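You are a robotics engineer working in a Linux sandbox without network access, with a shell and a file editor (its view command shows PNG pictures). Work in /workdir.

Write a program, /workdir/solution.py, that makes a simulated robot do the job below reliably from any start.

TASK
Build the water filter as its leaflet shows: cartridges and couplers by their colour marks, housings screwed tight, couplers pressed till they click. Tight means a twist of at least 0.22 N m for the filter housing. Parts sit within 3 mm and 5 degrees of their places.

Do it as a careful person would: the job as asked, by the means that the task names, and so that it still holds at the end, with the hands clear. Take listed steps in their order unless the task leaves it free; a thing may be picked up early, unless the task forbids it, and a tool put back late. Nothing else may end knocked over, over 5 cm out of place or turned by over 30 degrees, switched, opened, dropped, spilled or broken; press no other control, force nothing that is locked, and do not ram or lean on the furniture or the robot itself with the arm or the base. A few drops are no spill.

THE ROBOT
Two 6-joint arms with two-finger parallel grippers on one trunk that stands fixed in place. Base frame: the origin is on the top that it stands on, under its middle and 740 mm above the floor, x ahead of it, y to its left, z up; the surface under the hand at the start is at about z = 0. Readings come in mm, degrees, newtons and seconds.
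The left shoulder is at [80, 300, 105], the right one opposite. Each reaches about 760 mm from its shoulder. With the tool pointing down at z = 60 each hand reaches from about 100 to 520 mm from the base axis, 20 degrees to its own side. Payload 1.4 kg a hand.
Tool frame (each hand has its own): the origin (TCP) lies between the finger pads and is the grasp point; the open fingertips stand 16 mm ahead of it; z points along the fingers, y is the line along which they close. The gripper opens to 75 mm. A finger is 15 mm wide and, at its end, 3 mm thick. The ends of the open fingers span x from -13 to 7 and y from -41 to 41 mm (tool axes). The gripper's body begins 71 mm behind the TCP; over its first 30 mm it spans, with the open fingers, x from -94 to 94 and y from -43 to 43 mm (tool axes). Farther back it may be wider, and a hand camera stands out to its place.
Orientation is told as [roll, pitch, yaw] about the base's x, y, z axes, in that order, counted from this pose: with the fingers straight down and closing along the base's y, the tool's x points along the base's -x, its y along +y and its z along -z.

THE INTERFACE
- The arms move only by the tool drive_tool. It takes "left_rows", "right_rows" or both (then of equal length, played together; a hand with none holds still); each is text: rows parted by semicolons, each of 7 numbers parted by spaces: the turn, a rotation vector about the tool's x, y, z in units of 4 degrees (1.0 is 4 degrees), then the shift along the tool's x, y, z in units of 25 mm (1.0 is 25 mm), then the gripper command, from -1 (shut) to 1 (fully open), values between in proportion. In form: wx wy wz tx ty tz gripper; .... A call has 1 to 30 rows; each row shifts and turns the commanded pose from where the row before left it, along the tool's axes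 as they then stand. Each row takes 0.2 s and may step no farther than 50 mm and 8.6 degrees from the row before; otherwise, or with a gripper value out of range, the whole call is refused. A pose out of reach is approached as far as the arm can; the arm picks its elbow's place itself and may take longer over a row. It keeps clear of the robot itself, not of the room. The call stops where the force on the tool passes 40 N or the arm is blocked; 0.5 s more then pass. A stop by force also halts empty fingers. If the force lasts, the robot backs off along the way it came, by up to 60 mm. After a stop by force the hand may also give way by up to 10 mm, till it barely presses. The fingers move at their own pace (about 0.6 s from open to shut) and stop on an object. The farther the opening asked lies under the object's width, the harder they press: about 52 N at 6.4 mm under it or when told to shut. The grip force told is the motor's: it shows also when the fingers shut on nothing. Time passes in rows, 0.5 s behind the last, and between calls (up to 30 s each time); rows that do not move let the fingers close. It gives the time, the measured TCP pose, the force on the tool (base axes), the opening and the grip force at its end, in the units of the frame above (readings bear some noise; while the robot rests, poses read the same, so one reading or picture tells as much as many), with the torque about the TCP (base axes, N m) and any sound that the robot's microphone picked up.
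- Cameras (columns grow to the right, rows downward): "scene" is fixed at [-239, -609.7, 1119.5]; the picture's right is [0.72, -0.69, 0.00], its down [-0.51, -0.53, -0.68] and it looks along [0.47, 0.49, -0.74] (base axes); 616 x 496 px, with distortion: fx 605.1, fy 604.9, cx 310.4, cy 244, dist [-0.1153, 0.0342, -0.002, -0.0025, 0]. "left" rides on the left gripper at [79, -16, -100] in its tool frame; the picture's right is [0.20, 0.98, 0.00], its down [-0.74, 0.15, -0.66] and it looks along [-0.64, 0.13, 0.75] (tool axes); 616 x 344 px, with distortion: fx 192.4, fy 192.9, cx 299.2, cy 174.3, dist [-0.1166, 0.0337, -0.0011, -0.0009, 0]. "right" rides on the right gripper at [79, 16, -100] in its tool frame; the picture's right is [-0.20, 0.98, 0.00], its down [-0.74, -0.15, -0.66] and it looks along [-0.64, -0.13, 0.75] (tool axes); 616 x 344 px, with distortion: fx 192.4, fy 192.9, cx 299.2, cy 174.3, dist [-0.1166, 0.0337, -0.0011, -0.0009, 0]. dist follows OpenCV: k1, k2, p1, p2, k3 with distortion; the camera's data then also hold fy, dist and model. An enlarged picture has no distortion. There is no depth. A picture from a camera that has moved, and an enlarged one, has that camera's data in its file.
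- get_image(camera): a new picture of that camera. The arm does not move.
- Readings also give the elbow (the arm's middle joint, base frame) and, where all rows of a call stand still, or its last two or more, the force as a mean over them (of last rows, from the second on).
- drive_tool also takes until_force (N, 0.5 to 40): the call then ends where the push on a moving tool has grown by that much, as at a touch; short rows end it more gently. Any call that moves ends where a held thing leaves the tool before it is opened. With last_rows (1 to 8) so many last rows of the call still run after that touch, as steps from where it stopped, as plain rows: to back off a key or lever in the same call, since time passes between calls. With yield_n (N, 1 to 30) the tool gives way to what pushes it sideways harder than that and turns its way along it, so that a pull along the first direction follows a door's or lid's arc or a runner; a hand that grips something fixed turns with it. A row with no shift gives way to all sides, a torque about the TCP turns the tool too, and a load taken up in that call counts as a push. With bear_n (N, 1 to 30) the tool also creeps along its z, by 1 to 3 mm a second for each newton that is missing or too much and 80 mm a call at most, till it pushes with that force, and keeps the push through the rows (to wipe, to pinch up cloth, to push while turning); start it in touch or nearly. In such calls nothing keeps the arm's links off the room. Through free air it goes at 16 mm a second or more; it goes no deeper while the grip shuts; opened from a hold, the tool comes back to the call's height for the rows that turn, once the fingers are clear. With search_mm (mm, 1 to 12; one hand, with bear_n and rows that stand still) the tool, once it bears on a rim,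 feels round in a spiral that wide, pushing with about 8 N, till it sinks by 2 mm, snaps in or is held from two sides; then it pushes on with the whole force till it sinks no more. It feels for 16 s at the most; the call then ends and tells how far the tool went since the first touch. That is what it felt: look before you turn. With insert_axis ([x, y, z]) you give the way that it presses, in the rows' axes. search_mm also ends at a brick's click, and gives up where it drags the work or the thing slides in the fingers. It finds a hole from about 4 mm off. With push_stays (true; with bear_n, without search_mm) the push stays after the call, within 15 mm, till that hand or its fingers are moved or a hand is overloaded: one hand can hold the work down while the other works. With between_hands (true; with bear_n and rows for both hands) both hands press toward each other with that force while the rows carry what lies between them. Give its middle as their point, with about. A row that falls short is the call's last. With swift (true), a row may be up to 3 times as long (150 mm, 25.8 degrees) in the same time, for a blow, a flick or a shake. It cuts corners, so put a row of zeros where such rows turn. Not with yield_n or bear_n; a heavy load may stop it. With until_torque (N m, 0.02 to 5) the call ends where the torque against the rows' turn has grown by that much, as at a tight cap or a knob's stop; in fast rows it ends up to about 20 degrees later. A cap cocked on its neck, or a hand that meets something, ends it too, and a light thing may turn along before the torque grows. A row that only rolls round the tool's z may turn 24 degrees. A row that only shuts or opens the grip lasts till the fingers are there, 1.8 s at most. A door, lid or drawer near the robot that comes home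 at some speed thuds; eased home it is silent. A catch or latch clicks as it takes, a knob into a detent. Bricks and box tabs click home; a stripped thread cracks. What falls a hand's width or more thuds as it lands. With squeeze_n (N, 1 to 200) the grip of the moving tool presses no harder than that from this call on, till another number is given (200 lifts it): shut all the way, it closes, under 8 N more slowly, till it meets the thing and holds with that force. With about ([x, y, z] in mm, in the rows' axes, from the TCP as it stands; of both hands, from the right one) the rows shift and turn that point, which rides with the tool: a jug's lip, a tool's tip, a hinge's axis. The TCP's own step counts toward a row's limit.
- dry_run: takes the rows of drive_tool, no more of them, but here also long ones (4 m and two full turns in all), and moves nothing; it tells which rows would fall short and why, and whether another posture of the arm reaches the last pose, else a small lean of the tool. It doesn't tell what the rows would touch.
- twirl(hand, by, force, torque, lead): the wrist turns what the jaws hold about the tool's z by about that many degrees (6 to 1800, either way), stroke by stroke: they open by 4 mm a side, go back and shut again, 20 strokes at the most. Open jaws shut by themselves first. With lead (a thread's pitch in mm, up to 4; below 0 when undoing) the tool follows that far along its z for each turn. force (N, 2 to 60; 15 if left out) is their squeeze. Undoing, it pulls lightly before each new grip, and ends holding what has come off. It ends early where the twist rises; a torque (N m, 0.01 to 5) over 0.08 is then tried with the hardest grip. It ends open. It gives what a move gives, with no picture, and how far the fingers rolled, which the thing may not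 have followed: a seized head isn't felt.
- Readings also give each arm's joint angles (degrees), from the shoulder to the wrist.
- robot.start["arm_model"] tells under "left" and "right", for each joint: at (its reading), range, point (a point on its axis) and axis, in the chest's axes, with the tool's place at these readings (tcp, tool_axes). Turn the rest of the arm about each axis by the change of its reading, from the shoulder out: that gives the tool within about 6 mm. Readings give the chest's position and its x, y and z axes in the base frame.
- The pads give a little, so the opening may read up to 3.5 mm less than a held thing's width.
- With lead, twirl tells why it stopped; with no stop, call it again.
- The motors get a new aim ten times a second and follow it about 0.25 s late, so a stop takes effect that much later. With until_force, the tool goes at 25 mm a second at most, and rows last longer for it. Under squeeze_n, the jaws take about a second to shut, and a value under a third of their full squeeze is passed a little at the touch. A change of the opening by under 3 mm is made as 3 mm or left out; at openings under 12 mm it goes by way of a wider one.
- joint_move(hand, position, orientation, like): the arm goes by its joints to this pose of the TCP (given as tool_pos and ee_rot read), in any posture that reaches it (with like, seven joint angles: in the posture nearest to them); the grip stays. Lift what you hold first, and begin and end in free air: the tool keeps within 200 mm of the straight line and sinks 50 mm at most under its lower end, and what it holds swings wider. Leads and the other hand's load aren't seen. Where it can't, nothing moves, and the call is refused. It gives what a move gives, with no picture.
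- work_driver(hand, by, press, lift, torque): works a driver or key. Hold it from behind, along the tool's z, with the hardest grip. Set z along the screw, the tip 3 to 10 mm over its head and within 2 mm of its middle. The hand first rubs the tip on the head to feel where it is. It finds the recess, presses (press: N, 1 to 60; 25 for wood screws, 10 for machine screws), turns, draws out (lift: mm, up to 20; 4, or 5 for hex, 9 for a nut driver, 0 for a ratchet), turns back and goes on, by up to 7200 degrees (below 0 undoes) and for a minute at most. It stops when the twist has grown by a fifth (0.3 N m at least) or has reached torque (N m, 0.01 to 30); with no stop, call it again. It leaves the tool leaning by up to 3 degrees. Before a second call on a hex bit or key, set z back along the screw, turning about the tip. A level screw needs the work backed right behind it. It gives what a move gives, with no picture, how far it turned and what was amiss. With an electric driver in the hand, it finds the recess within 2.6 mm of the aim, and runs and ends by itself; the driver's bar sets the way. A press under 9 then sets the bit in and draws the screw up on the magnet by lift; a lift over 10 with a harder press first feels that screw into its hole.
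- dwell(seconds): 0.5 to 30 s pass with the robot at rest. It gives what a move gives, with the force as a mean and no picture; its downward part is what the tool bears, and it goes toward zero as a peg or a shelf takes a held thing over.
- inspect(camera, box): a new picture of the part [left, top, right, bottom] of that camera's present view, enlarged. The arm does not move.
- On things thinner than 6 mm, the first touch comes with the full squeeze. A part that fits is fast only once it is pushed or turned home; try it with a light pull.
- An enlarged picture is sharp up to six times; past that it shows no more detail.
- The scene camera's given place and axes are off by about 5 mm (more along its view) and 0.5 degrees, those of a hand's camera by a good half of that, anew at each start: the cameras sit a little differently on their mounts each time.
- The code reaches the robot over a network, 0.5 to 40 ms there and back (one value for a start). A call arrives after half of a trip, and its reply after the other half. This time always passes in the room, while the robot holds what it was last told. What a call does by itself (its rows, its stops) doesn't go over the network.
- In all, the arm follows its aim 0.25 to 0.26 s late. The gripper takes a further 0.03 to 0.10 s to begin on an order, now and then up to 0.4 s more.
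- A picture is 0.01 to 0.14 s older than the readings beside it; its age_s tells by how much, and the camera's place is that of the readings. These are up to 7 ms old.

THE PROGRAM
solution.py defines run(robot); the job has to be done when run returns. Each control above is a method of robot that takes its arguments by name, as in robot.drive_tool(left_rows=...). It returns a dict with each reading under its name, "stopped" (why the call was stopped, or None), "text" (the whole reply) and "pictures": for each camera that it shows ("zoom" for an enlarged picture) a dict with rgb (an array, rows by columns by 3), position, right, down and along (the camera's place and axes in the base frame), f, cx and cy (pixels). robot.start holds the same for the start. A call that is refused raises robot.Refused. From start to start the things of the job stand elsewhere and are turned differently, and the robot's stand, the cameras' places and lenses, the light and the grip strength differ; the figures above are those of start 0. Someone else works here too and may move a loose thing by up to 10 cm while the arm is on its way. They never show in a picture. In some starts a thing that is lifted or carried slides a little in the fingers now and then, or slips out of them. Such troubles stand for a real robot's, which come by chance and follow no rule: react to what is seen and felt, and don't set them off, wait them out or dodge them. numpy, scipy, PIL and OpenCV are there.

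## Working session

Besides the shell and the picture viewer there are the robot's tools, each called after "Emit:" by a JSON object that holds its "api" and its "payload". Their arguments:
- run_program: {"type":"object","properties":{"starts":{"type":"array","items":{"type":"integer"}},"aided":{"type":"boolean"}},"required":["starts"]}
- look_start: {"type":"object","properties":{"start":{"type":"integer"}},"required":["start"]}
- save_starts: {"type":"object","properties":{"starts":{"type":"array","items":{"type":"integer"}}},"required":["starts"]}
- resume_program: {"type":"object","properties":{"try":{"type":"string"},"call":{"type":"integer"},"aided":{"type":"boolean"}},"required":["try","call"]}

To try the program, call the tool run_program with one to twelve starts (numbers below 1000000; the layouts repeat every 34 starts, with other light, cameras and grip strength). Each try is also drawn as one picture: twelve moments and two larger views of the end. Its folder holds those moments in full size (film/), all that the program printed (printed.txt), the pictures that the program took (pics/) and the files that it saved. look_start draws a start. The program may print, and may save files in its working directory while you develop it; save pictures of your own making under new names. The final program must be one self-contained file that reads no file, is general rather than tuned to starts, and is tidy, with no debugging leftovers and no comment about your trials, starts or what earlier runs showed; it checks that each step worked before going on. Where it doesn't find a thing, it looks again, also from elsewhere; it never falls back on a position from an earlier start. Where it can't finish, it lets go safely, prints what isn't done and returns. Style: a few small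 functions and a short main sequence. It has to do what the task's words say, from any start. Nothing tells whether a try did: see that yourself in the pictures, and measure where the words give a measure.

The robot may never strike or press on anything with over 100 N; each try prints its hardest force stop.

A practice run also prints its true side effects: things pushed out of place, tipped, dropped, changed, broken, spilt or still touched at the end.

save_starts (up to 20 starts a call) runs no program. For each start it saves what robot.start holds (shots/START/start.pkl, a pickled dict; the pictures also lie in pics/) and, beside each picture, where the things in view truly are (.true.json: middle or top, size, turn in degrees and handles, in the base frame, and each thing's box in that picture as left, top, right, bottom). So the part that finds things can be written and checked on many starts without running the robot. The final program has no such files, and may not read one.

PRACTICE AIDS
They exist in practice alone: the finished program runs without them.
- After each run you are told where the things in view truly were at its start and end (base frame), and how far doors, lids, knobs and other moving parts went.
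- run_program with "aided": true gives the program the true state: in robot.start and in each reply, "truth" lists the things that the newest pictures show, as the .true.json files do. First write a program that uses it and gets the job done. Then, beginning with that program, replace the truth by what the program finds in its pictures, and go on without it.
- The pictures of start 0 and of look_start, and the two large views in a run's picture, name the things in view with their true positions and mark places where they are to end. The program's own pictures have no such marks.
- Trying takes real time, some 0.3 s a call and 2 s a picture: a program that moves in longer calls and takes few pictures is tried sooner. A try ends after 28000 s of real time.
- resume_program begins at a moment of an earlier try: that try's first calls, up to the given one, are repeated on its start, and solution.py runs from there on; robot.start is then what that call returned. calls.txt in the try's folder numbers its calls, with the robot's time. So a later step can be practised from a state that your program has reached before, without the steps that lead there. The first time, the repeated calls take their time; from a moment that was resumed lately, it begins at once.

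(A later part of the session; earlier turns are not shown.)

```bash
cd /workdir; cat src/5_bench.py
```

```text
# --------------------------------------------------------------- the bench

LIKELY, FAINT = 0.27, 0.19                      # scores of a fit: for what is expected, and the least
SURE = {'ring': 0.4, 'cartridge': 0.53, 'housing': 0.4, 'coupler': 0.39}        # and for a new find
PARKS = np.array([(swing, tip, 40, 25 - tip, 90, 0) for swing, tip in
                  ((-45, -5), (-45, 15), (-90, -5), (-140, -5), (-140, 15), (-140, 30))], float)
GROUND = np.mgrid[30:700:10, -640:760:10, 20:21].reshape(3, -1).T.astype(float)


class Bench:
    """What is known of the things on the table, and how the arms get about among them."""

    def __init__(self, robot):
        self.robot, self.scene, self.random = robot, Camera(robot, 'scene'), np.random.default_rng(0)
        self.arms = [Arm(robot, 'left', 1), Arm(robot, 'right', -1)]
        self.base, self.board, self.fittings = make_base(), make_board(), make_fittings()
        self.leaflet, self.stand, self.parts = make_leaflet(), make_stand(), make_parts()
        self.marks = np.zeros((3, 3))           # how much the mark at each neck looks like each cartridge

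    def things(self, *but):
        """All that is on the table, where it was last seen."""
        held = [arm.held for arm in self.arms]
        return [t for t in (self.base, self.board, self.fittings, self.leaflet, self.stand, *self.parts)
                if t.T is not None and t not in but and t not in held]

    def seated(self):
        return [part for part in self.parts if part.seat is not None]

    def loose(self):
        return [part for part in self.parts if part.seat is None]

    def missing(self):
        return [part for part in self.parts if part.lost]

    def assembly(self):
        """The base with what sits on it, as one thing."""
        tubes = [type(s)(s.z0 + z, s.z1 + z, s.outer, None if part.kind == 'ring' else s.colour, s.inner, x, y)
                 for part in self.seated() for x, y, z in [part.seat[:3, 3]] for s in part.solids]
        return Thing('base', self.base.solids + tubes, self.base.T)

    def move_base(self, T):
        self.base.T = T
        for part in self.seated():
            part.T = T @ part.seat

    def floor(self, point):
        """The height of what a part would lie on."""
        for thing, top in ((self.base, BASE_TOP), (self.fittings, REST_TOP), (self.board, BOARD_TOP)):
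            if thing.distance(np.array([[*point[:2], top - 2]]))[0] < 0:
                return top
        return 0

    def grounded(self, part, eye):
        """A part moved along the line of sight till it rests on what is under it."""
        sunk = self.floor(part.centre) - part.T[2, 3] if part.upright else max(
            self.floor(point) + s.outer - point[2] for s in part.solids for point in [apply(part.T, s.points.mean(0))])
        return part.at(along_sight(part.T, eye, sunk if abs(sunk) < 11 else 0))

    def clearance(self, arm, balls, *but, limit=40):
        """The least gap, up to a limit, between each set of balls and its surroundings."""
        centres, radii = balls[..., :3].reshape(-1, 3), balls[..., 3].ravel()
        gaps = np.minimum(centres[:, 2] - radii, limit)
        near = np.tile(np.arange(balls.shape[-2]) < balls.shape[-2] - UPPER_ARM, len(radii) // balls.shape[-2])
        for thing in [*self.things(*but), *(other.body for other in self.arms if arm not in (other, None))]:
            low, high = thing.bounds
            outside = np.maximum(low - centres, centres - high).max(1)
            close = np.flatnonzero((outside - radii < gaps) & (near | (thing is not self.stand)))
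            gaps[close] = np.minimum(gaps[close], thing.distance(centres[close]) - radii[close])
        return gaps.reshape(balls.shape[:-1]).min(-1)

    def travel(self, arm, goal):
        """Takes an arm to joint angles on a way that keeps clear of everything."""
        if leeway(goal) < 0:
            raise Trouble(f'out of reach of the {arm.name} arm')
        if arm.parked:
            arm.swing(ALOFT)
            arm.parked = False
        ends = self.clearance(arm, arm.balls(np.array([arm.q, goal]), arm.width, True))
        t = np.linspace(0, 1, 28)
        wanted = np.minimum(28, np.minimum(ends[0] + 150 * t, ends[1] + 150 * (1 - t)))
        curve = np.array([(1 - t) ** 3, 3 * t * (1 - t) ** 2, 3 * t * t * (1 - t), t ** 3]).T
        knots, best = np.linspace(arm.q, goal, 4)[None], (np.inf, None)
        for scatter in (0, 12, 20, 20, 10, 30, 10, 5):
            if scatter:
                knots = np.repeat(best[1][None], 40, 0)
                knots[:, 1:3] += scatter * (self.random.normal(size=(40, 2, 6)) - (0, 0.3, 0.2, 0, 0, 0))
            paths = curve @ knots
            lack = np.maximum(wanted - self.clearance(arm, arm.balls(paths, arm.width, True)), 0).max(1)
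            lack += 1000 * (leeway(paths).min(1) < min(3, leeway(arm.q), leeway(goal)) - 0.01)
            costs = lack + 0.02 * norm(np.diff(paths, axis=1), axis=2).sum(1)
            if costs.min() < best[0]:
                best = costs.min(), knots[costs.argmin()], lack[costs.argmin()]
            if best[2] < 3:
                break
        if best[2] > 16:
            raise Trouble(f'no free way for the {arm.name} arm')
        arm.lag = (arm.lag + (-FRICTION, FRICTION)) / 2
        arm.sweep(curve @ best[1])
        arm.resync()

    def park(self, arm, elsewhere=False):
        """Swings an arm aside, to where it hides the least from the scene camera."""
        watch = np.mgrid[150:600:30, -450:560:30, 30:31].reshape(3, -1).T
        if elsewhere or not arm.parked:
            goal = min((q for q in PARKS if abs(q[0] - arm.q[0]) > 20 or not arm.parked),
                       key=lambda q: Balls(arm.balls(q, OPEN)).hides(watch, self.scene.T[:3, 3]).sum())
            if not arm.parked:
                self.travel(arm, ALOFT)
            arm.swing(goal)
            arm.parked = True

    def make_way(self, arm):
        self.park(self.arms[arm is self.arms[0]])

    def vantages(self, arm, points):
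        """Joint angles with the hand high up and its camera on the points."""
        q = self.random.uniform((-50, -25, 45, -20, 45, -100), (100, 45, 140, 84, 140, 100), (20000, 6))
        eyes = arm.pose(q) @ arm.mount
        good = arm.camera.covers(points, eyes).all(-1) & (leeway(q) > 8)
        good &= norm(eyes[:, :3, 3] - points.mean(0), axis=1) < 430
        good &= moved(inv(eyes), np.r_[points.mean(0), 0][None])[:, 0, 1] < -40       # clear of the fingers
        q = q[good][:1500]
        q = q[(arm.balls(q, OPEN)[:, :-UPPER_ARM] @ (0, 0, 1, -1)).min(1, initial=999) > 175]
        return q[self.clearance(arm, arm.balls(q, OPEN), limit=45) >= 45] if len(q) else q

    def look(self, points, margin, arm=None):
        """A view from a hand's camera, or from the scene camera."""
        if arm:
            return arm.look(points, margin)
        return self.scene.look(points, margin, [other.body for other in self.arms])

    def outlooks(self, patches, margin=110):
        """Looks at patches of the table from one place after another; yields views and whose they are."""
        for elsewhere in (False, True):
            for arm in self.arms:
                self.park(arm, elsewhere)
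            yield [self.look(patch, margin) for patch in patches], None
        for arm in self.arms:
            for patch in patches:
                if patch[:, 1].mean() * arm.side > -120 and len(q := self.vantages(arm, patch)):
                    arm.width = OPEN
                    self.travel(arm, q[norm(q - arm.q, axis=1).argmin()])
                    yield [self.look(patch, margin, arm)], arm
            self.park(arm)

    def find_board(self):
        """Finds the board, and levels the scene camera by it."""
        guess = self.board.at(shift(355, 40) @ turn(z=-90))
        for (view,), arm in self.outlooks([guess.cloud]):
            board, score = search(view, [guess.at(guess.T @ turn(z=a)) for a in (-3, 0, 3)], 170,
                                  spread=(30, 30, 8, 0.005, 0.005, 3))
            if score > FAINT and not arm:
                break
        else:
            raise Trouble('the board is not in sight')
        self.scene.gain = self.scene.gain * colour_gain(view.rgb)
        self.board.T = self.fittings.T = shift(*board.T[:2, 3]) @ turn(z=heading(board.T))
        self.scene.fix = self.board.T @ inv(board.T) @ self.scene.fix
        guess = self.leaflet.at(self.board.T @ shift(0, 176))
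        self.leaflet.T = search(self.look(guess.cloud, 50), [guess], 60, spread=(30, 30, 0.5, 0.1, 0.1, 2))[0].T

    def find_base(self):
        middle, whole, others = self.board.T @ shift(0, 35, BASE_TOP), self.assembly(), self.things(self.base, *self.seated())
        guesses = [whole.at(middle @ turn(z=a + end)) for a in range(-32, 33, 4) for end in (0, 180)]
        for (view,), arm in self.outlooks([guesses[16].cloud]):
            base, _ = search(view, guesses, 150, others)
            base, score = search(self.look(base.cloud, 15, arm), [base], 15, others)
            if score > 1.5 * LIKELY:
                T = along_sight(base.T, view.eye, BASE_TOP - base.T[2, 3])
                return self.move_base(shift(*T[:3, 3]) @ turn(z=heading(T)))
        raise Trouble('the filter base is not in sight')

    def read_marks(self, view, T):
        """Adds what a view shows of the colour marks on the base."""
        points = apply(T, [(x, -39, 0.2) for x in NECKS])
        pixels = view.project(points)
        rgb = cv2.remap(cv2.blur(view.rgb, (3, 3)), np.float32(pixels)[None], None, cv2.INTER_LINEAR)[0]
        seen = view.shows(pixels) & ~np.any([t.hides(points, view.eye) for t in (self.base.at(T), *view.screens)], axis=0)
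        self.marks += seen[:, None] * np.array([likeness(colour, rgb) for colour in CARTRIDGES]).T

    def guesses(self, part, point):
        """The ways in which a part can rest around a point."""
        x, y, floor = point[0], point[1], self.floor(point)
        if part.kind == 'ring':
            return [standing(part, x, y, floor)]
        turns = range(0, 180 if part.kind == 'cartridge' else 360, 15)
        return [standing(part, x, y, floor)] + [lying(part, x, y, floor, angle) for angle in turns]

    def hints(self, view, part):
        """Places where a view has the part's colour without a known reason; for a thin ring, places all over."""
        if part.kind == 'ring':
            points = np.vstack([apply(self.board.T, [(x, -105, REST_TOP) for x in RESTS]), GROUND[(GROUND % 60 == 0)[:, :2].all(1)]])
            yield from points[view.shows(view.project(points))]
            return
        blur = 6 * view.f * max(-view.T[2, 2], 0.3) / view.eye[2]
        like, pixels = cv2.GaussianBlur(likeness(part.colour, view.rgb), (0, 0), blur), view.project(GROUND)
        values = cv2.remap(like, np.float32(pixels)[None], None, cv2.INTER_LINEAR)[0] * view.shows(pixels)
        for thing in [*self.things(part, self.board, self.base), *view.screens]:
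            some = np.flatnonzero(values > 0.08)
            values[some] *= ~thing.hides(GROUND[some] + (GROUND[some] - view.eye) / 50, view.eye)
        for _ in range(7):
            if values.max() > 0.08:
                yield (point := GROUND[values.argmax()])
                values[norm(GROUND - point, axis=1) < 55] = 0

    def overlaps(self, thing, part):
        """Would a part there be inside the leaflet, or be another one that is known already?"""
        twins = [other for other in self.parts if other is not part and other.kind == part.kind and not other.lost]
        return self.leaflet.distance(thing.centre[None])[0] < 0 or any(
            other.distance(thing.centre[None])[0] < 0.5 * part.radius for other in twins)

    def close_look(self, part, guess, arm=None, reach=15):
        """The best fit of a part near a guess, and its score."""
        view, others = self.look(guess.cloud, reach + 5, arm), self.things(part)
        found, score = search(view, [guess], reach, others)
        if score < SURE[part.kind] + 0.1 and part.seat is None:
            other, better = search(view, self.guesses(part, guess.centre), reach + 25, others)
            if better > max(score + 0.05, SURE[part.kind]):
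                found, score = other, better
        found = found.at(aligned(found.T, guess.T))
        return found if arm else self.grounded(found, view.eye), 0 if self.overlaps(found, part) else score

    def confirm(self, part, arm=None, least=LIKELY):
        """Looks closely at where a part should be; notes its pose, or that it is gone."""
        found, score = self.close_look(part, part, arm, 10 if arm else 15)
        part.lost = score < least
        part.T = part.T if part.lost else found.T
        return not part.lost

    def seek(self, views, parts, arm):
        """Looks for parts of one kind and colour all over some views."""
        part, sure = parts[0], SURE[parts[0].kind]
        fits = [search(view, self.guesses(part, point), part.length / 2 + 35, self.things(), 3)
                for view in views for point in self.hints(view, part)]
        close = []
        for found, score in sorted(fits, key=lambda fitted: -fitted[1]):
            fresh = all(norm(found.centre - other.centre) > 15 for other, _ in close) and not self.overlaps(found, part)
            if fresh and score > sure / 2 and len(close) < len(parts) + 2:
                close.append(self.close_look(part, found, arm))
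        for found, score in sorted(close, key=lambda fitted: -fitted[1]):
            if parts and score > sure and not self.overlaps(found, parts[0]):
                part = parts.pop(0)
                part.T, part.lost = found.T, False

    def survey(self, wanted):
        """Looks for the parts whose places are not known, till the wanted ones are found."""
        y = self.board.centre[1]
        patches = [box((x - 50, x + 50), (y + side - 50, y + side + 50), (0, 40)).points
                   for x, side in ((450, -330), (450, 330), (220, -330), (220, 330), (250, 0))]
        for views, arm in self.outlooks(patches, 180):
            for part in self.missing():
                part.T = None
            for name in sorted({part.name for part in self.missing()}):
                self.seek(views, [part for part in self.missing() if part.name == name], arm)
            if not any(part.lost for part in wanted):
                break

    def refresh(self):
        """Checks by the scene camera that the loose parts have stayed in their places."""
        bodies = [arm.body for arm in self.arms]
        for part in self.loose():
            if not part.lost and self.scene.covers(part.cloud).all():
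                hidden = np.any([thing.hides(part.cloud, self.scene.T[:3, 3]) for thing in (*bodies, *self.things(part))], axis=0)
                if hidden.mean() < 0.2:
                    self.confirm(part)

    def calibrate(self, arm):
        """Learns an arm's errors from its views of the base, and where its fingers are."""
        self.make_way(arm)
        arm.errors, arm.lens = np.zeros((4, 6)), np.eye(4)
        q = self.vantages(arm, self.base.cloud[::9])
        chosen, samples, fingers = [q[norm(q[:, 4:] - (90, 0), axis=1).argmin()]], [], []
        for _ in range(13):
            self.travel(arm, chosen[-1])
            view = arm.look(self.base.cloud, 15 if len(samples) > 2 else 50)
            guesses = [self.base.at(self.base.T @ turn(z=a)) for a in ((0,) if len(samples) > 2 else (-5, 0, 5))]
            base, score = search(view, guesses, 25 if len(samples) > 2 else 80,
                                 self.things(self.base, self.board, self.fittings), spread=(30, 30, 20, 4, 4, 6))
            if score > LIKELY:
                samples.append((arm.q, arm.play, inv(arm.T @ arm.lens) @ base.T))
                arm.adjust(samples, self.base.T)
                self.read_marks(view, base.T)
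            if len(fingers) < 3:
                fingers.append(arm.finger_offset())
            if len(samples) == 9:
                break
            chosen.append(q[cdist(q, chosen).min(1).argmax()])
        arm.lens = shift(*-np.median(fingers, axis=0))
        if len(samples) < 6 or arm.adjust(samples, self.base.T) > 3:
            raise Trouble(f'the {arm.name} arm could not be calibrated')
```

```bash
cd /workdir; cat src/6_plan.py src/7_moves.py
```

```text
# ---------------------------------------------------------------- planning

# Where a part is gripped: how high on its axis, how far aside, its width there, how far ahead of the TCP; a cost.
GRIPS = {'ring': [(1.5, aside, 4, pad, cost) for aside in (26.75, -26.75) for pad, cost in ((12, 0), (14.5, 1.5))],
         'cartridge': [(82, 0, 37, 3, 0), (58, 0, 37, 3, 0.3)],
         'housing': [(119, 0, 37, 8, 0.6), (93, 0, 57, 3, 0), (66, 0, 57, 3, 0.2), (30, 0, 57, 3, 3)],
         'coupler': [(45, 0, 11, 10, 0), (14, 0, 25, 8, 0.3)]}
RISE = {'ring': 25, 'cartridge': 40, 'housing': 115, 'coupler': 40}       # clears what it is put over
SPINS = hinge(2, np.arange(0, 360, 15))
Move = collections.namedtuple('Move', 'cost part arm grasp start ends seating')


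class Grasp:
    """A way of holding a part: the tool's pose in the part's axes, up to a spin about its axis."""

    def __init__(self, height, aside, width, pad, cost, tilt, opening=None):
        self.T = shift(0, aside, height) @ turn(y=-tilt) @ DOWN @ shift(1, 0, -pad)
        self.aside, self.width, self.cost, self.tilt = aside, width, cost, tilt
        self.dip = around((0, aside, 0), turn(x=8 * np.sign(aside)))        # a ring goes on with its far side first
        self.opening = opening or (14 if aside else min(width + 24, OPEN))


def grasps_of(part, arm):
    """The grasps in which only the pads touch the part."""
    tilts = range(-20, 41, 10) if part.kind == 'ring' else [-140, -120, -105, *range(-90, 91, 10), 105, 120, 140]
    model, found = part.at(np.eye(4)), []
    for grasp in (Grasp(*grip, tilt) for grip in GRIPS[part.kind] for tilt in tilts):
        balls = moved(grasp.T, np.vstack([finger_balls(grasp.width + 7), arm.palm]))
        if grasp.aside or (model.distance(balls[:, :3]) > balls[:, 3]).all():
            found.append(grasp)
    return found


def blindness(arm, part, grasp):
    """A cost for how badly the hand's camera sees the lower end of a part that is held so."""
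    eye = grasp.T @ arm.mount
    _, down, along = apply(inv(eye), (0, 0, -10))
    end_on = np.clip((part.radius + 45 - abs(eye[0, 3])) / 10, 0, 5) * (part.kind != 'ring')
    return np.clip((np.degrees(np.arctan2(-down, along)) - 25) / 4, 0, 6) + end_on + abs(grasp.tilt) / 100


def backed(T, distance):
    """Tool poses drawn back and up, the way in which open fingers leave a part."""
    way = (0, 0, 1) - T[..., :3, 1] * T[..., 2:3, 1] - 0.7 * T[..., :3, 2]
    T = T.copy()
    T[..., :3, 3] += distance * unit(way)
    return T


def raised(T, height):
    return shift(z=height) @ T


def rate(bench, arm, part, grasps, poses, seating=False):
    """The cost of each grasp on the part in each pose; infinite where it cannot be done."""
    tools = poses[:, None] @ np.array([grasp.dip @ grasp.T if seating else grasp.T for grasp in grasps])
    q = arm.solve(np.array([tools, backed(tools, 25), backed(tools, 60), raised(tools, RISE[part.kind] if seating else 40)]))
    room, costs = leeway(q).min(0), np.full(tools.shape[:2], np.inf)
    possible = (room > 3) & (tools[..., 2, 2] < 0.1) & (abs(tools[..., 2, 1]) < 0.55)
    for opening in {grasp.opening for grasp in grasps}:
        chosen = possible & [grasp.opening == opening for grasp in grasps]
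        if chosen.any():
            balls = arm.balls(q[:3, chosen], opening)
            balls[1:, ..., 3] += 2
            gaps = bench.clearance(None, balls, part, limit=25).min(0)
            costs[chosen] = np.where(gaps > -2, 4 * np.exp(-gaps.clip(-2) / 4), np.inf)
    return costs + 3 * np.exp(-room / 5) + 2 * abs(tools[..., 2, 1]) + [grasp.cost for grasp in grasps]


def free_spots(bench, part):
    """Level places with room around them, well apart."""
    points = np.mgrid[170:520:15, -380:480:15, 0:1].reshape(3, -1).T.astype(float)
    on_board = np.array([bench.board.distance(points + (*way[:2], 8)) < 0 for way in (part.radius + 12) * circle(8)])
    points[:, 2] = BOARD_TOP * on_board[0]
    room = np.min([thing.distance(points + (0, 0, 3)) for thing in bench.things(part, bench.board)], axis=0)
    room = np.where(on_board.all(0) == on_board.any(0), room.clip(None, 80), 0) - abs(points[:, 1] - 30) / 30
    spots = []
    while len(spots) < 12 and room.max() > part.radius + 8:
        spots.append(points[room.argmax()])
        room[norm(points - spots[-1], axis=1) < 75] = 0
    return spots


def resting_states(bench, part):
    """Ways to put a part down for a new grip, each as its possible poses."""
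    states = []
    for x, y, floor in free_spots(bench, part):
        states.append(standing(part, x, y, floor).T @ SPINS[::2])
        for laid in (lying(part, x, y, floor, angle) for angle in range(0, 360, 45) if part.kind != 'ring'):
            axis = apply(laid.T, np.linspace((0, 0, 0), (0, 0, part.length), 6))
            level = all(bench.floor(point) == floor for point in axis)
            if level and min(t.distance(axis).min() for t in bench.things(part, bench.board)) > part.radius + 10:
                states.append(laid.T @ SPINS[::12])
    return states


def plan(bench, part, seat, chance):
    """The next move of a part toward its seat; chance is how much the choice may stray from the best."""
    grasps = grasps_of(part, bench.arms[0])
    flips = [np.eye(4), shift(z=part.length) @ turn(y=180)][:1 + (part.kind == 'cartridge' and not part.upright)]
    starts, ends = np.vstack([part.T @ flip @ SPINS for flip in flips]), seat @ SPINS

    def table(poses, seating=False):
        costs = np.stack([rate(bench, arm, part, grasps, poses, seating) for arm in bench.arms], 1)
        return costs + chance * bench.random.random(costs.shape[1:])

    picks = table(starts) + [[0.3 * arm.parked] for arm in bench.arms]
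    puts = table(ends, True) + [blindness(bench.arms[0], part, grasp) for grasp in grasps]
    onward, targets = puts.min(0), [(ends, puts)]
    if (picks.min(0) + onward).min() > 6 and (states := resting_states(bench, part)):
        tables = np.split(table(np.vstack(states)), np.cumsum([len(state) for state in states])[:-1])
        best = np.array([t.min(0) for t in tables])
        for _ in range(2):
            values = (best + onward).min((1, 2)) + 3
            onward = np.minimum(onward, (best + values[:, None, None]).min(0))
        targets += [(state, t + value) for state, t, value in zip(states, tables, values)]
    totals = picks.min(0) + onward
    a, g = np.unravel_index(totals.argmin(), totals.shape)
    poses, _ = min(targets, key=lambda target: target[1][:, a, g].min())
    return Move(totals.min(), part, bench.arms[a], grasps[g], starts[picks[:, a, g].argmin()], poses, poses is ends)


def best_pose(bench, arm, poses, seating=False):
    """The best of some poses for the held part; the arm must also reach it as the part really sits in the hand."""
    costs = rate(bench, arm, arm.held, [arm.grasp], poses, seating)[:, 0]
    tools = poses @ (arm.grasp.dip if seating else np.eye(4)) @ inv(arm.hold)
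    room = leeway(arm.solve(np.array([tools, raised(tools, RISE[arm.held.kind] if seating else 40)]))).min(0)
    return cheapest(zip(np.where(room > 1, costs + 3 * np.exp(-room / 5), np.inf), poses),
                    f'the {arm.held.name} cannot be put there as it is held')[1]



def plan_strokes(bench, housing):
    """An arm and a grasp for a housing's knob, the housing's pose at a stroke's start, and the stroke's angle."""
    grasps, options = [Grasp(120, 0, 37, 6, tilt / 100, tilt, 56) for tilt in (30, 40, 50)], []
    for arm in bench.arms:
        costs = rate(bench, arm, housing, grasps, housing.T @ SPINS)
        for count in (4, 6, 7):
            worst = np.max([np.roll(costs, k, axis=0) for k in range(count + 1)], axis=0)
            spin, g = np.unravel_index(worst.argmin(), worst.shape)
            options.append((worst.min() - 0.4 * count + 0.3 * arm.parked, arm, grasps[g], housing.T @ SPINS[spin], 15 * count))
    return cheapest(options, f'no way to turn the {housing.name}')[1:]


def plan_press(bench, coupler):
    """An arm, a grasp and the coupler's pose for a push that runs nearly through the wrist."""
    grasps, poses, options = [Grasp(45, 0, 11, 9, 0, tilt) for tilt in range(0, 41, 5)], coupler.T @ SPINS, []
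    for arm in bench.arms:
        for (i, g), cost in np.ndenumerate(rate(bench, arm, coupler, grasps, poses)):
            if np.isfinite(cost):
                strain = 5 * norm(arm.yielding(arm.solve(poses[i] @ grasps[g].T))[3:])
                options.append((cost + strain + 0.3 * arm.parked, arm, grasps[g], poses[i]))
    return cheapest(options, f'no way to press the {coupler.name}')[1:]


def cheapest(options, complaint):
    best = min(options, key=lambda option: option[0], default=[np.inf])
    if not np.isfinite(best[0]):
        raise Trouble(complaint)
    return best


# ------------------------------------------------------- taking and putting

SQUEEZE = {'ring': 10, 'cartridge': 25, 'housing': 30, 'coupler': 40}
# Heights above the base: at which a part meets what it goes over, at which it is let go, at which it then rests.
MOUTH = {'ring': 14.5, 'cartridge': 19, 'housing': 12, 'coupler': 23}
LET_GO = {'ring': 14.5, 'cartridge': 0, 'housing': 9, 'coupler': 5}
REST = {'ring': 0, 'cartridge': 0, 'housing': 9, 'coupler': 5}
PITCH, SCREWED = 3, 3           # the housing's thread, and its height when tight
TIGHT = 0.42                    # N m over what free turning reads; 0.22 are asked for


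def see_base(bench, view):
    """The base's pose as a hand's camera sees it, which holds for that hand's posture."""
    others = bench.things(bench.base, bench.board, bench.fittings, *bench.seated())
    spread = (8, 8, 5, 1, 1, 2)
    base, _ = search(view, [bench.assembly()], 12, others, spread=spread)
    base, score = max((fit(view, base.at(base.T @ shift(x)), spread, others, (4, 3, 2, 2)) for x in (-3.5, 0, 3.5)),
                      key=lambda found: found[1])
    if score < LIKELY:
        raise Trouble('the base is no longer in its place')
    move = gap(bench.base.T, base.T)
    bench.move_base(around(bench.base.T[:3, 3], twist(move * (1, 1, 0, 0, 0, 1))) @ bench.base.T)
    return base.T


def see_held(arm, view=None):
    """Measures how the held part sits between the fingers; it may have slid or swung along the pads."""
    view = (view or arm.look(apply(arm.T @ arm.hold, arm.held.points), 15)).within(arm.T)
    part, meant = arm.held.at(arm.hold), inv(arm.grasp.T)
    square = around(meant[:3, 3], twist(gap(meant, arm.hold) * (1, 0, 1, 0, 1, 0))) @ meant
    kept, score = fit(view, part, (1, 1, 1, 0.3, 0.1, 0.3), (), (3, 2, 2))
    fits = [(kept, score + 0.04)]
    for T in (square, square @ shift(z=-7), square @ shift(z=7), turn(y=-10) @ square, turn(y=10) @ square):
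        coarse, _ = fit(view, part.at(T), (5, 0.02, 5, 0.02, 8, 0.02), (), (12, 9, 7, 5, 3), 0.7)
        fits.append(fit(view, coarse, (2, 1, 2, 1, 2, 1)))
    found, score = max(fits, key=lambda fitted: fitted[1])
    if score < FAINT:
        raise Trouble(f'the {part.name} is not seen in the hand')
    arm.hold = aligned(found.T, arm.hold)
    return found, score



def approach(bench, arm, part, grasp, where):
    """Brings the open fingers around a part that should be in the pose where."""
    bench.make_way(arm)
    part.T, arm.width = where, grasp.opening
    bench.travel(arm, arm.solve(backed(where @ grasp.T, 60)))
    for distance, least in ((20, LIKELY), (0, FAINT)):
        if not bench.confirm(part, arm, least):
            raise Trouble(f'the {part.name} is no longer in its place')
        if norm(part.centre - part.at(where).centre) > 18 or lean(part.T, where) > 12:
            raise Trouble(f'the {part.name} lies elsewhere')
        arm.settle(backed(part.T @ grasp.T, distance), 1.5 + distance / 10, tries=4)


def pick(bench, arm, part, grasp, where):
    approach(bench, arm, part, grasp, where)
    arm.grip(0, SQUEEZE[part.kind])
    arm.held, arm.hold, arm.grasp, arm.source = part, inv(arm.T) @ part.T, grasp, part.T
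    arm.withdraw(raised(arm.T, max(40, RISE[part.kind] * (bench.floor(part.centre) == BASE_TOP))))
    see_held(arm)


def let_go(arm, opening):
    """Opens the fingers and draws them back."""
    if arm.held:
        arm.held.T, arm.held = arm.T @ arm.hold, None
    arm.grip(opening)
    arm.withdraw(backed(arm.T, 60))


def put_down(bench, arm, poses):
    """Puts the held part on the table, in one of some poses."""
    part, where = arm.held, best_pose(bench, arm, poses)
    bench.travel(arm, arm.solve(raised(where, 40) @ inv(arm.hold)))
    with contextlib.suppress(Trouble):
        see_held(arm)
    arm.settle(raised(where, 14) @ inv(arm.hold), 2.5, tries=3)
    arm.glide(raised(where, -6) @ inv(arm.hold), 4)
    arm.relax()
    let_go(arm, arm.grasp.opening)
    bench.confirm(part, arm)



def align(bench, arm, goal, height, within=0.8):
    """Brings the held part to a height above a pose that is told in the base's axes; gives the base's pose."""
    for _ in range(4):
        view = arm.look(np.vstack([apply(arm.T @ arm.hold, arm.held.points), apply(bench.base.T, goal[:3, 3])]), 60)
        see_held(arm, view)
        view.screens.append(arm.held.at(arm.T @ arm.hold))
        base = see_base(bench, view)
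        if arm.settle(arm.above(base @ goal @ inv(arm.hold), height), within, arm.hold[:3, 3], 5) < 1.6 * within:
            break
    return base


def hook_on(bench, arm, grasp, goal):
    """Lowers a ring's far side beside the neck and pulls it close, so that the ring can drop home."""
    out = np.array([0, -2 * np.sign(grasp.aside), 0])
    base = align(bench, arm, goal @ shift(*out) @ grasp.dip, 9)
    arm.check(arm.dip(9.5))
    arm.settle(shift(*(base @ goal)[:3, :3] @ (-1.4 * out)) @ arm.T, 1.2, tries=2)


def slip_on(bench, arm, goal):
    """Lowers the held part over its spigot, neck or nipple till it rests."""
    kind = arm.held.kind
    if kind == 'housing':
        base = align(bench, arm, raised(goal, 88), 8, 2)
        arm.check(arm.glide(base @ raised(goal, 12) @ inv(arm.hold), 6))
    for _ in range(3):
        base = align(bench, arm, raised(goal, MOUTH[kind] - LET_GO[kind]), 7)
        arm.check(arm.dip(11))
        for height in np.linspace(MOUTH[kind] - LET_GO[kind] - 4, -8, 4)[1:]:
            arm.check(arm.glide(base @ raised(goal, height) @ inv(arm.hold), 4, give=12))
        arm.relax()
        if (inv(base @ goal) @ arm.T @ arm.hold)[2, 3] < 6:
            return
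        arm.withdraw(raised(arm.T, 10))
    raise Trouble(f'the {arm.held.name} does not go on')


def sits(bench, part, seat, arm=None):
    """Looks whether a part rests in a seat, and notes its pose."""
    part.seat = None
    view = bench.look(apply(bench.base.T @ seat, part.points), 60 if arm else 20, arm)
    there = part.at((see_base(bench, view) if arm else bench.base.T) @ seat)
    fits = [search(view, [there], 8, bench.things(part))]
    for spin in SPINS[::3] if part.kind == 'ring' else ():
        askew, score = search(view, [part.at(there.T @ spin @ shift(0, 3, 6) @ turn(x=-13))], 8, bench.things(part))
        fits.append((askew, score - 0.05))
    found, score = max(fits, key=lambda fitted: fitted[1])
    off, ray = found.centre - there.centre, found.centre - view.eye
    off -= ray * np.clip(off[:2] @ ray[:2] / (ray[:2] @ ray[:2]), -0.012, 0.012)       # its distance is less sure
    part.T, part.lost = found.T, score < LIKELY
    if not part.lost and norm(off[:2]) < 3 and -8 < off[2] < 4.5 and lean(there.T, found.T) < 5:
        part.seat, part.T = seat, bench.base.T @ seat
    return part.seat is not None



def carry(bench, move, seat):
    """Makes a move: to the seat, or to the table for a new grip."""
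    _, part, arm, grasp, start, ends, seating = move
    pick(bench, arm, part, grasp, start)
    if not seating:
        return put_down(bench, arm, ends)
    goal, clicks = inv(bench.base.T) @ best_pose(bench, arm, ends, True), arm.clicks
    bench.travel(arm, arm.solve(raised(bench.base.T @ goal @ grasp.dip, RISE[part.kind]) @ inv(arm.hold)))
    if part.kind == 'ring':
        hook_on(bench, arm, grasp, goal)
    else:
        slip_on(bench, arm, goal)
    let_go(arm, grasp.opening)
    if not sits(bench, part, seat, arm):
        raise Trouble(f'the {part.name} does not sit right')
    part.fast = part.kind == 'coupler' and arm.clicks > clicks


def screw(bench, housing):
    """Turns a housing down, stroke by stroke, till it takes the twist."""
    arm, grasp, start, span = plan_strokes(bench, housing)
    approach(bench, arm, housing, grasp, start)
    start, turned, free, firm = housing.T, 0, [], False

    def path(angles):
        poses = start @ shift(z=-min(turned / 360 * PITCH, REST['housing'] - SCREWED)) @ hinge(2, -angles) @ grasp.T
        q = arm.solve(poses)
        return arm.solve(poses, np.sign(q[-1] - arm.q))

    for _ in range(int(1000 / span) + 3):
        arm.grip(0, 45 if firm else 25)
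        if arm.opening < 30:
            raise Trouble('the fingers missed the knob')
        if firm:
            for angle in range(2, 32, 2):
                arm.check(arm.follow(path(np.full(3, angle)), give=15))
                if arm.felt('ft_torque')[2] > np.median(free or 0.2) + TIGHT:
                    arm.relax()
                    housing.seat, housing.fast = shift(housing.seat[0, 3], 0, SCREWED), True
                    return let_go(arm, grasp.opening) or turned
            firm = False
        else:
            stopped = arm.follow(path(np.arange(5, span + 1, 5)), give=15, until_torque=0.3)
            firm = bool(stopped) or arm.felt('ft_torque')[2] > np.median(free or 0.2) + 0.2
            free += [] if firm else [arm.felt('ft_torque')[2]]
        angle = -heading(inv(start) @ arm.T @ inv(grasp.T))
        turned += angle
        housing.fast |= turned > 180
        arm.relax()
        arm.grip(grasp.opening)
        arm.check(arm.follow(path(np.linspace(angle, 0, int(abs(angle) / 7) + 3)[1:])))
        arm.resync()
        arm.settle(arm.pose(path(np.zeros(1))[0]), 2, tries=3)
    housing.fast = False
    raise Trouble('the housing does not get tight')


def press(bench, coupler):
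    """Pushes a coupler down, harder and harder, till it clicks."""
    if coupler.fast:
        return
    arm, grasp, where = plan_press(bench, coupler)
    approach(bench, arm, coupler, grasp, where)
    arm.grip(0, 50)
    q, clicks = arm.q, arm.clicks
    for force in range(9, 49, 3):
        stopped = arm.send([q - force * arm.yielding(q)] * 3, give=30)
        if arm.clicks > clicks or stopped or arm.felt('force')[2] > 37:
            break
    coupler.fast = arm.clicks > clicks
    arm.relax()
    let_go(arm, grasp.opening)
    if not coupler.fast:
        raise Trouble(f'the {coupler.name} did not click')
```

```bash
cd /workdir; cat src/8_job.py; cat dev/hook.py; grep -E 'FAIL|NOFIX' /tmp/plan12.txt | cut -c1-300
```

```text
# ------------------------------------------------------------------ the job

def free_hand(bench, arm):
    """Puts down what a hand holds, and takes it out of the way."""
    if arm.parked:
        return
    arm.relax()
    if part := arm.held:
        with contextlib.suppress(Trouble):
            height = (arm.T @ arm.hold)[2, 3] - BASE_TOP - LET_GO[part.kind]
            arm.withdraw(raised(arm.T, np.clip(RISE[part.kind] - height, 10, 120)))
            if arm.opening > 1:
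                source = [arm.source[None]] * (bench.floor(arm.source[:3, 3]) < BASE_TOP)
                put_down(bench, arm, np.vstack(source + resting_states(bench, part)))
        if arm.held:
            let_go(arm, arm.grasp.opening)
            part.T, part.lost = None, True
    elif bench.clearance(arm, arm.balls(arm.q[None], arm.opening))[0] < 25:
        let_go(arm, max(arm.width, min(arm.opening + 16, OPEN)))
    bench.park(arm)



def persist(bench, step, *arguments, tries=6):
    """Tries a step till it works; after a setback the hands are freed and the base is looked for anew."""
    for setbacks in range(tries):
        try:
            if setbacks:
                for arm in bench.arms:
                    free_hand(bench, arm)
                bench.find_base()
            return step(bench, *arguments, setbacks)
        except (Trouble, ValueError, bench.robot.Refused) as trouble:
            last = trouble
    raise Trouble(last)


def look_round(bench, _):
    bench.find_board()
    bench.find_base()
    for ring, x in zip(bench.parts, RESTS):
        ring.T = bench.board.T @ shift(x, -105, REST_TOP)
        bench.confirm(ring, least=SURE['ring'])
    bench.survey([])


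def calibrate(bench, arm, _):
    before = bench.base.T
    bench.calibrate(arm)
    bench.find_base()
    if norm(gap(before, bench.base.T)) > 5:
        raise Trouble('the base was moved')


def install(bench, name, x, setbacks):
    """Gets a part of that name into its place along the base."""
    parts = [part for part in bench.parts if part.name == name]
    kind = parts[0].kind
    seat = shift(x, 0, REST[kind])
    if setbacks:
        away, part = min(((25 if part.lost else norm((part.T - bench.base.T @ seat)[:2, 3]), part) for part in parts),
                         key=lambda pair: pair[0])
        if away <= 25 and not part.fast:
            sits(bench, part, seat)
    for _ in range(4):
        if part := next((p for p in parts if p.seat is not None and p.seat[0, 3] == x), None):
            return {'housing': screw, 'coupler': press}[kind](bench, part) if kind in ('housing', 'coupler') else None
        bench.refresh()
        if bench.missing():
            bench.survey([part for part in parts if part.lost])
        moves = [plan(bench, part, bench.base.T @ shift(x, 0, LET_GO[kind]), setbacks)
                 for part in parts if part.seat is None and not part.lost]
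        carry(bench, cheapest(moves, f'no {name} can be found and brought to its place'), seat)
    raise Trouble(f'the {name} could not be gripped so that it goes on')



def steps(bench):
    """The leaflet's steps, as a part's name and its place along the base."""
    colours = max(itertools.permutations(range(3)), key=lambda order: bench.marks[range(3), order].sum())
    return ([('black ring', x) for x in NECKS] + [(f'{CARTRIDGES[c]} cartridge', x) for c, x in zip(colours, NECKS)]
            + [('white housing', x) for x in NECKS] + [(f'{colour} coupler', x) for colour, x in NIPPLES.items()])


def run(robot):
    bench, done = Bench(robot), 0
    try:
        for arm in bench.arms:
            arm.rise()
        persist(bench, look_round)
        for arm in bench.arms:
            persist(bench, calibrate, arm)
        for name, x in steps(bench):
            persist(bench, install, name, x)
            done += 1
    except (Trouble, robot.Refused) as trouble:
        print(f'Stopped: {trouble}. Not done:', ', '.join(name for name, _ in steps(bench)[done:]))
    for arm in bench.arms:
        with contextlib.suppress(Trouble, robot.Refused):
            free_hand(bench, arm)




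# ------------------------------------------------------------ dev only
import pickle, time, traceback, os, functools
np.set_printoptions(precision=2, suppress=True, linewidth=170)
_n, _print, BENCH, QUIET, VERBOSE = [0], print, [], [], False
def print(*a, **k):
    with open('log.txt', 'a') as f: _print(*a, file=f)
def clock(): return max(a.reply['clock'] for a in BENCH[0].arms) if BENCH else 0
def draw(view, things, others=(), txt=''):
    im = np.ascontiguousarray(np.clip(view.rgb, 0, 255).astype('u1'))
    for t in things:
        p, u, n, c, _ = outline(view, t, [*others, *view.screens])
        if len(u) == 0: continue
        d, w = match_edges(view, u, n, c, 2)
        for a, b, e in zip(u, w, d): cv2.circle(im, (int(a[0] + .5), int(a[1] + .5)), 1, (0, 255, 0) if b > .3 and abs(e) < 1.5 else (255, 0, 255), -1)
    _n[0] += 1
    cv2.putText(im, f'{_n[0]} {txt}', (4, 20), 0, .6, (255, 255, 0), 2)
    cv2.imwrite(f'f{_n[0]:03d}.jpg', im[..., ::-1], [1, 80])
def plain(t):
    if isinstance(t.solids[0], Balls): return ('balls', np.c_[t.solids[0].centres, t.solids[0].radii], t.T)
    if t.name == 'fingers': return ('fingers', 2 * abs(t.points[:, 1]).min() - .4, t.T)
    if t.name == 'base': return ('base', [(p.name, p.seat) for p in BENCH[0].seated()] if len(t.solids) > 14 else [], t.T)
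    return (t.name, None, t.T)
def dump(kind, view, thing, others):
    jpg = cv2.imencode('.jpg', np.clip(view.rgb / 1.3, 0, 255).astype('u1'), [1, 93])[1]
    pickle.dump(dict(kind=kind, jpg=jpg, f=view.f, middle=view.middle, T=view.T, screens=[plain(t) for t in view.screens],
                     thing=plain(thing), others=[plain(t) for t in others]), open(f'v{_n[0] + 1:03d}.pkl', 'wb'))
_search = search
def search(view, guesses, reach, others=(), tries=4, spread=None):
    t, s = _search(view, guesses, reach, others, tries, spread)
    if tries != 3 and not QUIET:
        dump('search', view, guesses[0], others); draw(view, [t], others, f'{t.name} {s:.2f}')
        print(f'  f{_n[0]} {t.name} n{len(guesses)} s{s:.2f} at', t.centre.round(1), 'moved', (t.centre - guesses[0].centre).round(1), 'lean %.1f' % lean(t.T, np.eye(4)))
    return t, s
_note = Arm.note
def note(self, reply):
    new = reply is not getattr(self, 'reply', None); _note(self, reply)
    if new and reply is not self.robot.start and (reply['stopped'] or 'short' in reply['text'] or 'heard' in reply['text']):
        extra = ' | '.join(l for l in reply['text'].splitlines() if not l.startswith(('left_', 'right_', 'chest', 'clock', 'left joints', 'right joints')))
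        print('   !', self.name, reply['clock'], 'aim-q', self.aim - self.q, 'F', reply[self.name + '_force'], extra[:300])
Arm.note = note
_jump = Arm.jump
def jump(self, q):
    try: _jump(self, q)
    except self.robot.Refused as e: print('   ! refused', self.name, str(e)[:150]); raise
Arm.jump = jump
def save(b, name):
    st = dict(arms=[(a.errors, a.lens, a.aim, a.width, a.lag, a.mount, a.camera.lens, a.camera.gain, a.hold, b.parts.index(a.held) if a.held else None) for a in b.arms],
              scene=(b.scene.T, b.scene.fix, b.scene.gain, b.scene.lens), T=[t.T for t in (b.base, b.board, b.fittings, b.leaflet, *b.parts)],
              seat=[p.seat for p in b.parts], flags=[(p.lost, p.fast) for p in b.parts], held=[(a.grasp.__dict__ if a.grasp else None, a.source) for a in b.arms], clock=clock(), marks=b.marks, parked=[a.parked for a in b.arms], random=b.random)
    slim = lambda lens: {**lens, 'rgb': np.zeros(lens['rgb'].shape, 'u1')[:1, :1], 'shape': lens['rgb'].shape}
    st['arms'] = [(*s[:6], slim(s[6]), *s[7:]) for s in st['arms']]; st['scene'] = (*st['scene'][:3], slim(st['scene'][3]))
    pickle.dump(st, open(name + '.pkl', 'wb'))
def load(robot, path):
    st = pickle.load(open(path, 'rb'))
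    fat = lambda lens: {**lens, 'rgb': np.zeros(lens['shape'], 'u1')} if 'shape' in lens else lens
    robot.start['pictures'] = dict(scene=fat(st['scene'][3]), left=fat(st['arms'][0][6]), right=fat(st['arms'][1][6]))
    b = Bench(robot)
    for a, s, parked in zip(b.arms, st['arms'], st['parked']):
        a.errors, a.lens, a.aim, a.width, a.lag, a.mount, a.camera.lens, a.camera.gain, a.hold, held = s
        a.camera.lens = fat(a.camera.lens); a.held = None if held is None else b.parts[held]; a.note(robot.start); a.parked = parked
    b.scene.T, b.scene.fix, b.scene.gain, _ = st['scene']; b.marks, b.random = st['marks'], st['random']
    for t, T in zip((b.base, b.board, b.fittings, b.leaflet, *b.parts), st['T']): t.T = T
    for p, s, f in zip(b.parts, st["seat"], st.get("flags", [(T is None, False) for T in st["T"][4:]])): p.seat, (p.lost, p.fast) = s, f
    return b
_init = Bench.__init__
def init(self, robot): _init(self, robot); BENCH[:] = [self]
Bench.__init__ = init
_see_held = see_held
def see_held(arm, view=None):
    view = view or arm.look(apply(arm.T @ arm.hold, arm.held.points), 15); h = arm.hold; dump('held', view.within(arm.T), arm.held.at(h), [])
    try: t, s = _see_held(arm, view)
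    except Trouble: draw(view.within(arm.T), [arm.held.at(h)], (), 'held lost'); print(f'  f{_n[0]} held lost, opening', arm.opening); raise
    draw(view.within(arm.T), [t], (), f'held {t.name} {s:.2f}')
    print(f'  f{_n[0]} held {t.name} s{s:.2f} change', gap(h, arm.hold).round(1), 'opening', arm.opening)
    return t, s
_see_base = see_base
def see_base(b, view):
    others = b.things(b.base, b.board, b.fittings, *b.seated()); A = b.assembly(); dump('base', view, A, others); QUIET.append(1); T0 = b.base.T
    try: T = _see_base(b, view)
    except Trouble: draw(view, [A], others, 'base lost'); print(f'  f{_n[0]} base lost'); raise
    finally: QUIET.pop()
    s = fit(view, A.at(T), [1e-3] * 6, others, (2,))[1]
    draw(view, [A.at(T)], others, 'base %.2f' % s); print(f'  f{_n[0]} base s{s:.2f} change', gap(T0, T).round(1))
    return T
def snap(b, points, margin, txt='', arm=None):
    v = b.look(np.atleast_2d(points), margin, arm); draw(v, [], (), txt); print(f'  f{_n[0]} snap', txt)
def state(arm, txt=''):
    r, h = arm.reply, arm.name
    print(f"   {txt} t={r['clock']} p", arm.T[:3, 3].round(1), 'F', r[h + '_force'], 'M', r[h + '_ft_torque'], 'open', r[h + '_opening'], r[h + '_grasp_force'], 'lead', arm.aim - arm.q)
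_settle, _nudge = Arm.settle, Arm.nudge
def nudge(self, step):
    q = self.q; _nudge(self, step); self.tries += 1
    if VERBOSE: print('       nudge', step, 'did', self.q - q)
def settle(self, T, within=0.8, point=(0, 0, 0), tries=8):
    self.tries = 0; s = _settle(self, T, within, point, tries); print('     settle %.1f' % s, self.tries, 'miss', gap(T @ shift(*point), self.T @ shift(*point)).round(1)); return s
Arm.settle, Arm.nudge = settle, nudge
_relax = Arm.relax
def relax(self):
    if not hasattr(self, 'tries') or sys._getframe(1).f_code.co_name != 'settle': state(self, 'relax ' + sys._getframe(1).f_code.co_name)
    _relax(self)
import sys
Arm.relax = relax
def truth(b, *names, cam='scene'):
    r = b.robot.get_image(camera=cam)
    for t in r.get('truth', []):
        if any(n in t['name'] for n in names): print('      truth', t['name'], t['centre'], 'yaw', t.get('yaw'), 'tilt', t.get('tilt'), t.get('foot_top_z'))
def logged(f, tell):
    @functools.wraps(f)
    def g(*a, **k):
        print(f'[{clock():.0f}s cpu{time.process_time():.0f}] {f.__name__}', tell(*a, **k))
        try: r = f(*a, **k)
        except Exception as e:
            if not hasattr(e, 'told'):
                e.told = 1; print(f'[{clock():.0f}s] TROUBLE in {f.__name__}: {type(e).__name__} {str(e)[:200]}', '<', ' < '.join(t.name for t in traceback.extract_tb(e.__traceback__)[:0:-1]))
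            raise
        if r is not None: print(f'    {f.__name__} ->', r)
        return r
    return g
def tell_install(b, name, x, k):
    _s[0] += 1; save(b, f's{_s[0]:02d}'); return f'{name} x={x} setbacks={k} state s{_s[0]:02d} at {clock()}'
_s = [0]
install = logged(install, tell_install)
carry = logged(carry, lambda b, m, s: f'{m.part.name} at {m.part.centre.round()} up={m.part.upright} {m.arm.name} h{m.grasp.T[2, 3]:.0f} tilt {m.grasp.tilt} cost {m.cost:.1f} ' + ('seat' if m.seating else f'-> table {m.ends[0][:3, 3].round()} up={m.ends[0][2, 2] > .9}'))
screw, press, free_hand = logged(screw, lambda *a: ''), logged(press, lambda *a: ''), logged(free_hand, lambda b, a: a.name)
look_round, calibrate = logged(look_round, lambda *a: ''), logged(calibrate, lambda b, a, k: a.name)
Bench.survey = logged(Bench.survey, lambda b, w: [p.name for p in b.missing()])
Bench.find_base = logged(Bench.find_base, lambda b: '')
_sits = sits
def sits(b, part, seat, arm=None):
    r = _sits(b, part, seat, arm); print('    sits', part.name, r); return r
_run = run
def run(robot):
    try: _run(robot)
    except Exception: print(traceback.format_exc())
    b = BENCH[0]; print(f'[{clock():.0f}s cpu{time.process_time():.0f}] END', b.marks.round(1).tolist())
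    for a in b.arms: print(a.name, a.errors.round(1).tolist(), a.lens[:3, 3])
7 14s rin:l14/0(8) rin:l16/0(8) rin:r16/0(8) car:FAIL car:l84/20(1) car:l60/30(1) hou:r67/50(3) Sl50/105 hou:r95/-70(2) Sl50/90 hou:r95/-70(3) Sr50/105 cou:l51/-60(3) Pl30 cou:r52/40(1) Pr30 
13 10s rin:l16/0(8) rin:l16/0(8) rin:r16/0(8) car:l84/20(1) car:l84/20(1) car:l60/30(1) hou:r95/-70(2) Sl50/105 hou:l68/40(2) Sl50/90 hou:r91/105(6)L r68/-70(3) Sr50/105 cou:l51/-60(4) Pl30 cou:FAIL Pr30 
7 12s rin:l14/0(8) rin:l16/0(8) rin:r16/0(8) car:FAIL car:l84/20(1) car:l60/30(1) hou:r95/-60(5) Sl50/105 hou:r95/-70(2) Sl50/90 hou:r91/105(6)L r95/-70(3) Sr50/105 cou:r47/70(7) Pl30 cou:r52/40(1) Pr30 
```

```bash
cd /workdir; awk '/^\[1055s/,/^\[1267s/' runs/044_start0/log.txt | cut -c1-200 | head -70; awk '/^\[163s/,/^\[264s/' runs/044_start0/log.txt | cut -c1-200 | head -30
```

```text
[1055s cpu90] carry white housing at [ 258. -202.   38.] up=False left h95 tilt -70 cost 2.6 seat
  f240 white housing n1 s0.59 at [ 259.8 -201.    35.2] moved [ 1.8  0.9 -2.4] lean 90.1
     settle 17.7 0 miss [ 0.5  1.7 -6.7  0.6  0.1  0. ]
  f241 white housing n1 s0.55 at [ 260.5 -201.4   37.5] moved [ 0.7 -0.4  2.2] lean 90.3
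     settle 6.4 4 miss [-0.5  3.  -8.7  0.7  0.2 -1.3]
  f242 held white housing s0.40 change [ 0.8  0.   3.1 -0.1  0.6 -0.2] opening 55.0
  f243 held white housing s0.42 change [-0.3  1.3 -0.4 -0.1 -0.  -0.1] opening 55.0
  f244 base lost
[1127s] TROUBLE in carry: Trouble the base is no longer in its place < see_base < see_base < align < slip_on < carry
[1127s cpu91] free_hand left
   relax free_hand t=1126.7 p [409.1 193.2 256.3] F [0.3, 1.3, 2.4] M [-0.11, -0.09, -0.09] open 55.0 30.7 lead [ 0.29  0.28  0.98 -1.26  0.26  1.48]
  f245 held white housing s0.48 change [ 3.4 -1.9  2.7  0.2  3.1  0.4] opening 54.4
     settle 10.5 1 miss [-0.5  1.7 -1.   0.5  0.3  0.1]
   relax put_down t=1149.9 p [170.5  59.1  20.3] F [2.4, 2.0, 12.2] M [0.28, 0.11, -0.14] open 54.4 28.1 lead [ 0.31  1.4   1.96 -3.05  0.32  0.72]
  f246 white housing n1 s0.61 at [170.4  28.9  25.3] moved [-0.6  1.9 -1. ] lean 89.6
[1173s cpu92] free_hand right
[1173s cpu92] find_base 
  f247 base n34 s0.71 at [407.8 112.   88. ] moved [-8.4  1.3 -2.9] lean 0.3
  f248 base n1 s0.70 at [408.3 112.2  87.3] moved [ 0.4  0.3 -0.7] lean 0.4
[1173s cpu93] install white housing x=-85 setbacks=1 state s09 at 1173.4
  f249 white housing n1 s0.75 at [ 557.1 -184.9   31.8] moved [ 2.2  1.1 -3.1] lean 99.8
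  f250 white housing n1 s0.75 at [169.7  29.8  24.6] moved [-0.6  0.9 -0.7] lean 89.9
  f251 blue coupler n1 s0.48 at [249.5 -66.8  19.4] moved [ 1.1  1.1 -2.2] lean 89.3
  f252 blue coupler n25 s0.48 at [249.6 -66.6  19.1] moved [  1.2   1.2 -16.3] lean 89.3
  f253 red coupler n1 s0.61 at [245.  296.5  17.5] moved [ 1.6  3.2 -3.9] lean 89.6
[1173s cpu95] carry white housing at [168.  28.  29.] up=False left h95 tilt -80 cost 3.1 seat
  f254 white housing n1 s0.65 at [169.7  26.8  28.1] moved [ 1.5 -0.9 -0.4] lean 89.8
     settle 14.3 0 miss [ 0.4  0.5 -2.6  0.7 -0.  -0. ]
  f255 white housing n1 s0.39 at [169.8  25.2  24.5] moved [ 0.1 -1.6 -3.6] lean 94.1
  f256 white housing n25 s0.39 at [169.8  25.2  24.5] moved [  0.1  -1.6 -39.4] lean 94.1
     settle 9.1 0 miss [-0.8  0.4  0.7 -0.   0.3  0.1]
  f257 held white housing s0.40 change [ 0.4  0.2  4.8 -0.1  3.  -0.7] opening 55.2
  f258 held white housing s0.45 change [-0.   0.9 -0.8  0.   0.   0.1] opening 55.2
  f259 base lost
[1220s] TROUBLE in carry: Trouble the base is no longer in its place < see_base < see_base < align < slip_on < carry
[1220s cpu97] free_hand left
   relax free_hand t=1220.0 p [406.  197.6 251.2] F [-0.1, -1.3, 1.2] M [0.19, -0.04, 0.04] open 55.2 30.8 lead [-0.42  1.24 -0.24  1.57 -2.36 -0.87]
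  f260 held white housing s0.39 change [ 0.4 -1.3  0.8  0.   0.3  0. ] opening 55.2
     settle 8.0 1 miss [-0.6  1.6 -1.3  0.   0.1  0. ]
   relax put_down t=1243.1 p [170.1  58.6  26.1] F [1.7, 0.5, 8.5] M [0.14, 0.1, -0.12] open 55.2 30.5 lead [ 0.34  1.04  1.46 -2.3   0.56  0.73]
  f261 white housing n1 s0.63 at [174.5  32.   25.8] moved [4.  4.5 2.5] lean 89.5
[1267s cpu97] free_hand right
[163s cpu40] calibrate right
  f43 base n3 s0.57 at [408.8 135.7  46.7] moved [ 3.  25.5  9.8] lean 6.3
  f44 base n3 s0.70 at [394.2 108.8  48.2] moved [-11.7  -1.5  11.4] lean 1.0
  f45 base n3 s0.67 at [395.6 101.6  30.8] moved [-10.2  -8.6  -6.1] lean 1.0
  f46 base n1 s0.29 at [404.8 112.   24.7] moved [ -1.    1.7 -12.2] lean 2.6
  f47 base n1 s0.76 at [393.5 109.   37. ] moved [-12.3  -1.3   0.1] lean 2.0
  f48 base n1 s0.60 at [404.4 113.7  57. ] moved [-1.5  3.5 20.2] lean 2.5
  f49 base n1 s0.42 at [404.9 112.7  38.5] moved [-1.   2.4  1.7] lean 3.2
  f50 base n1 s0.68 at [409.1 103.3  35.2] moved [ 3.3 -6.9 -1.7] lean 1.4
  f51 base n1 s0.64 at [401.4 108.8  43.6] moved [-4.4 -1.4  6.7] lean 1.1
[245s] TROUBLE in calibrate: Trouble the right arm could not be calibrated < calibrate < calibrate
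[245s cpu46] free_hand left
[245s cpu46] free_hand right
   relax free_hand t=245.0 p [262.1 -83.8 231.6] F [5.5, 0.9, 3.9] M [0.0, 0.1, 0.11] open 75.0 0.0 lead [ 0.47 -0.84  0.66 -0.78  0.79  0.94]
[264s cpu46] find_base 
```

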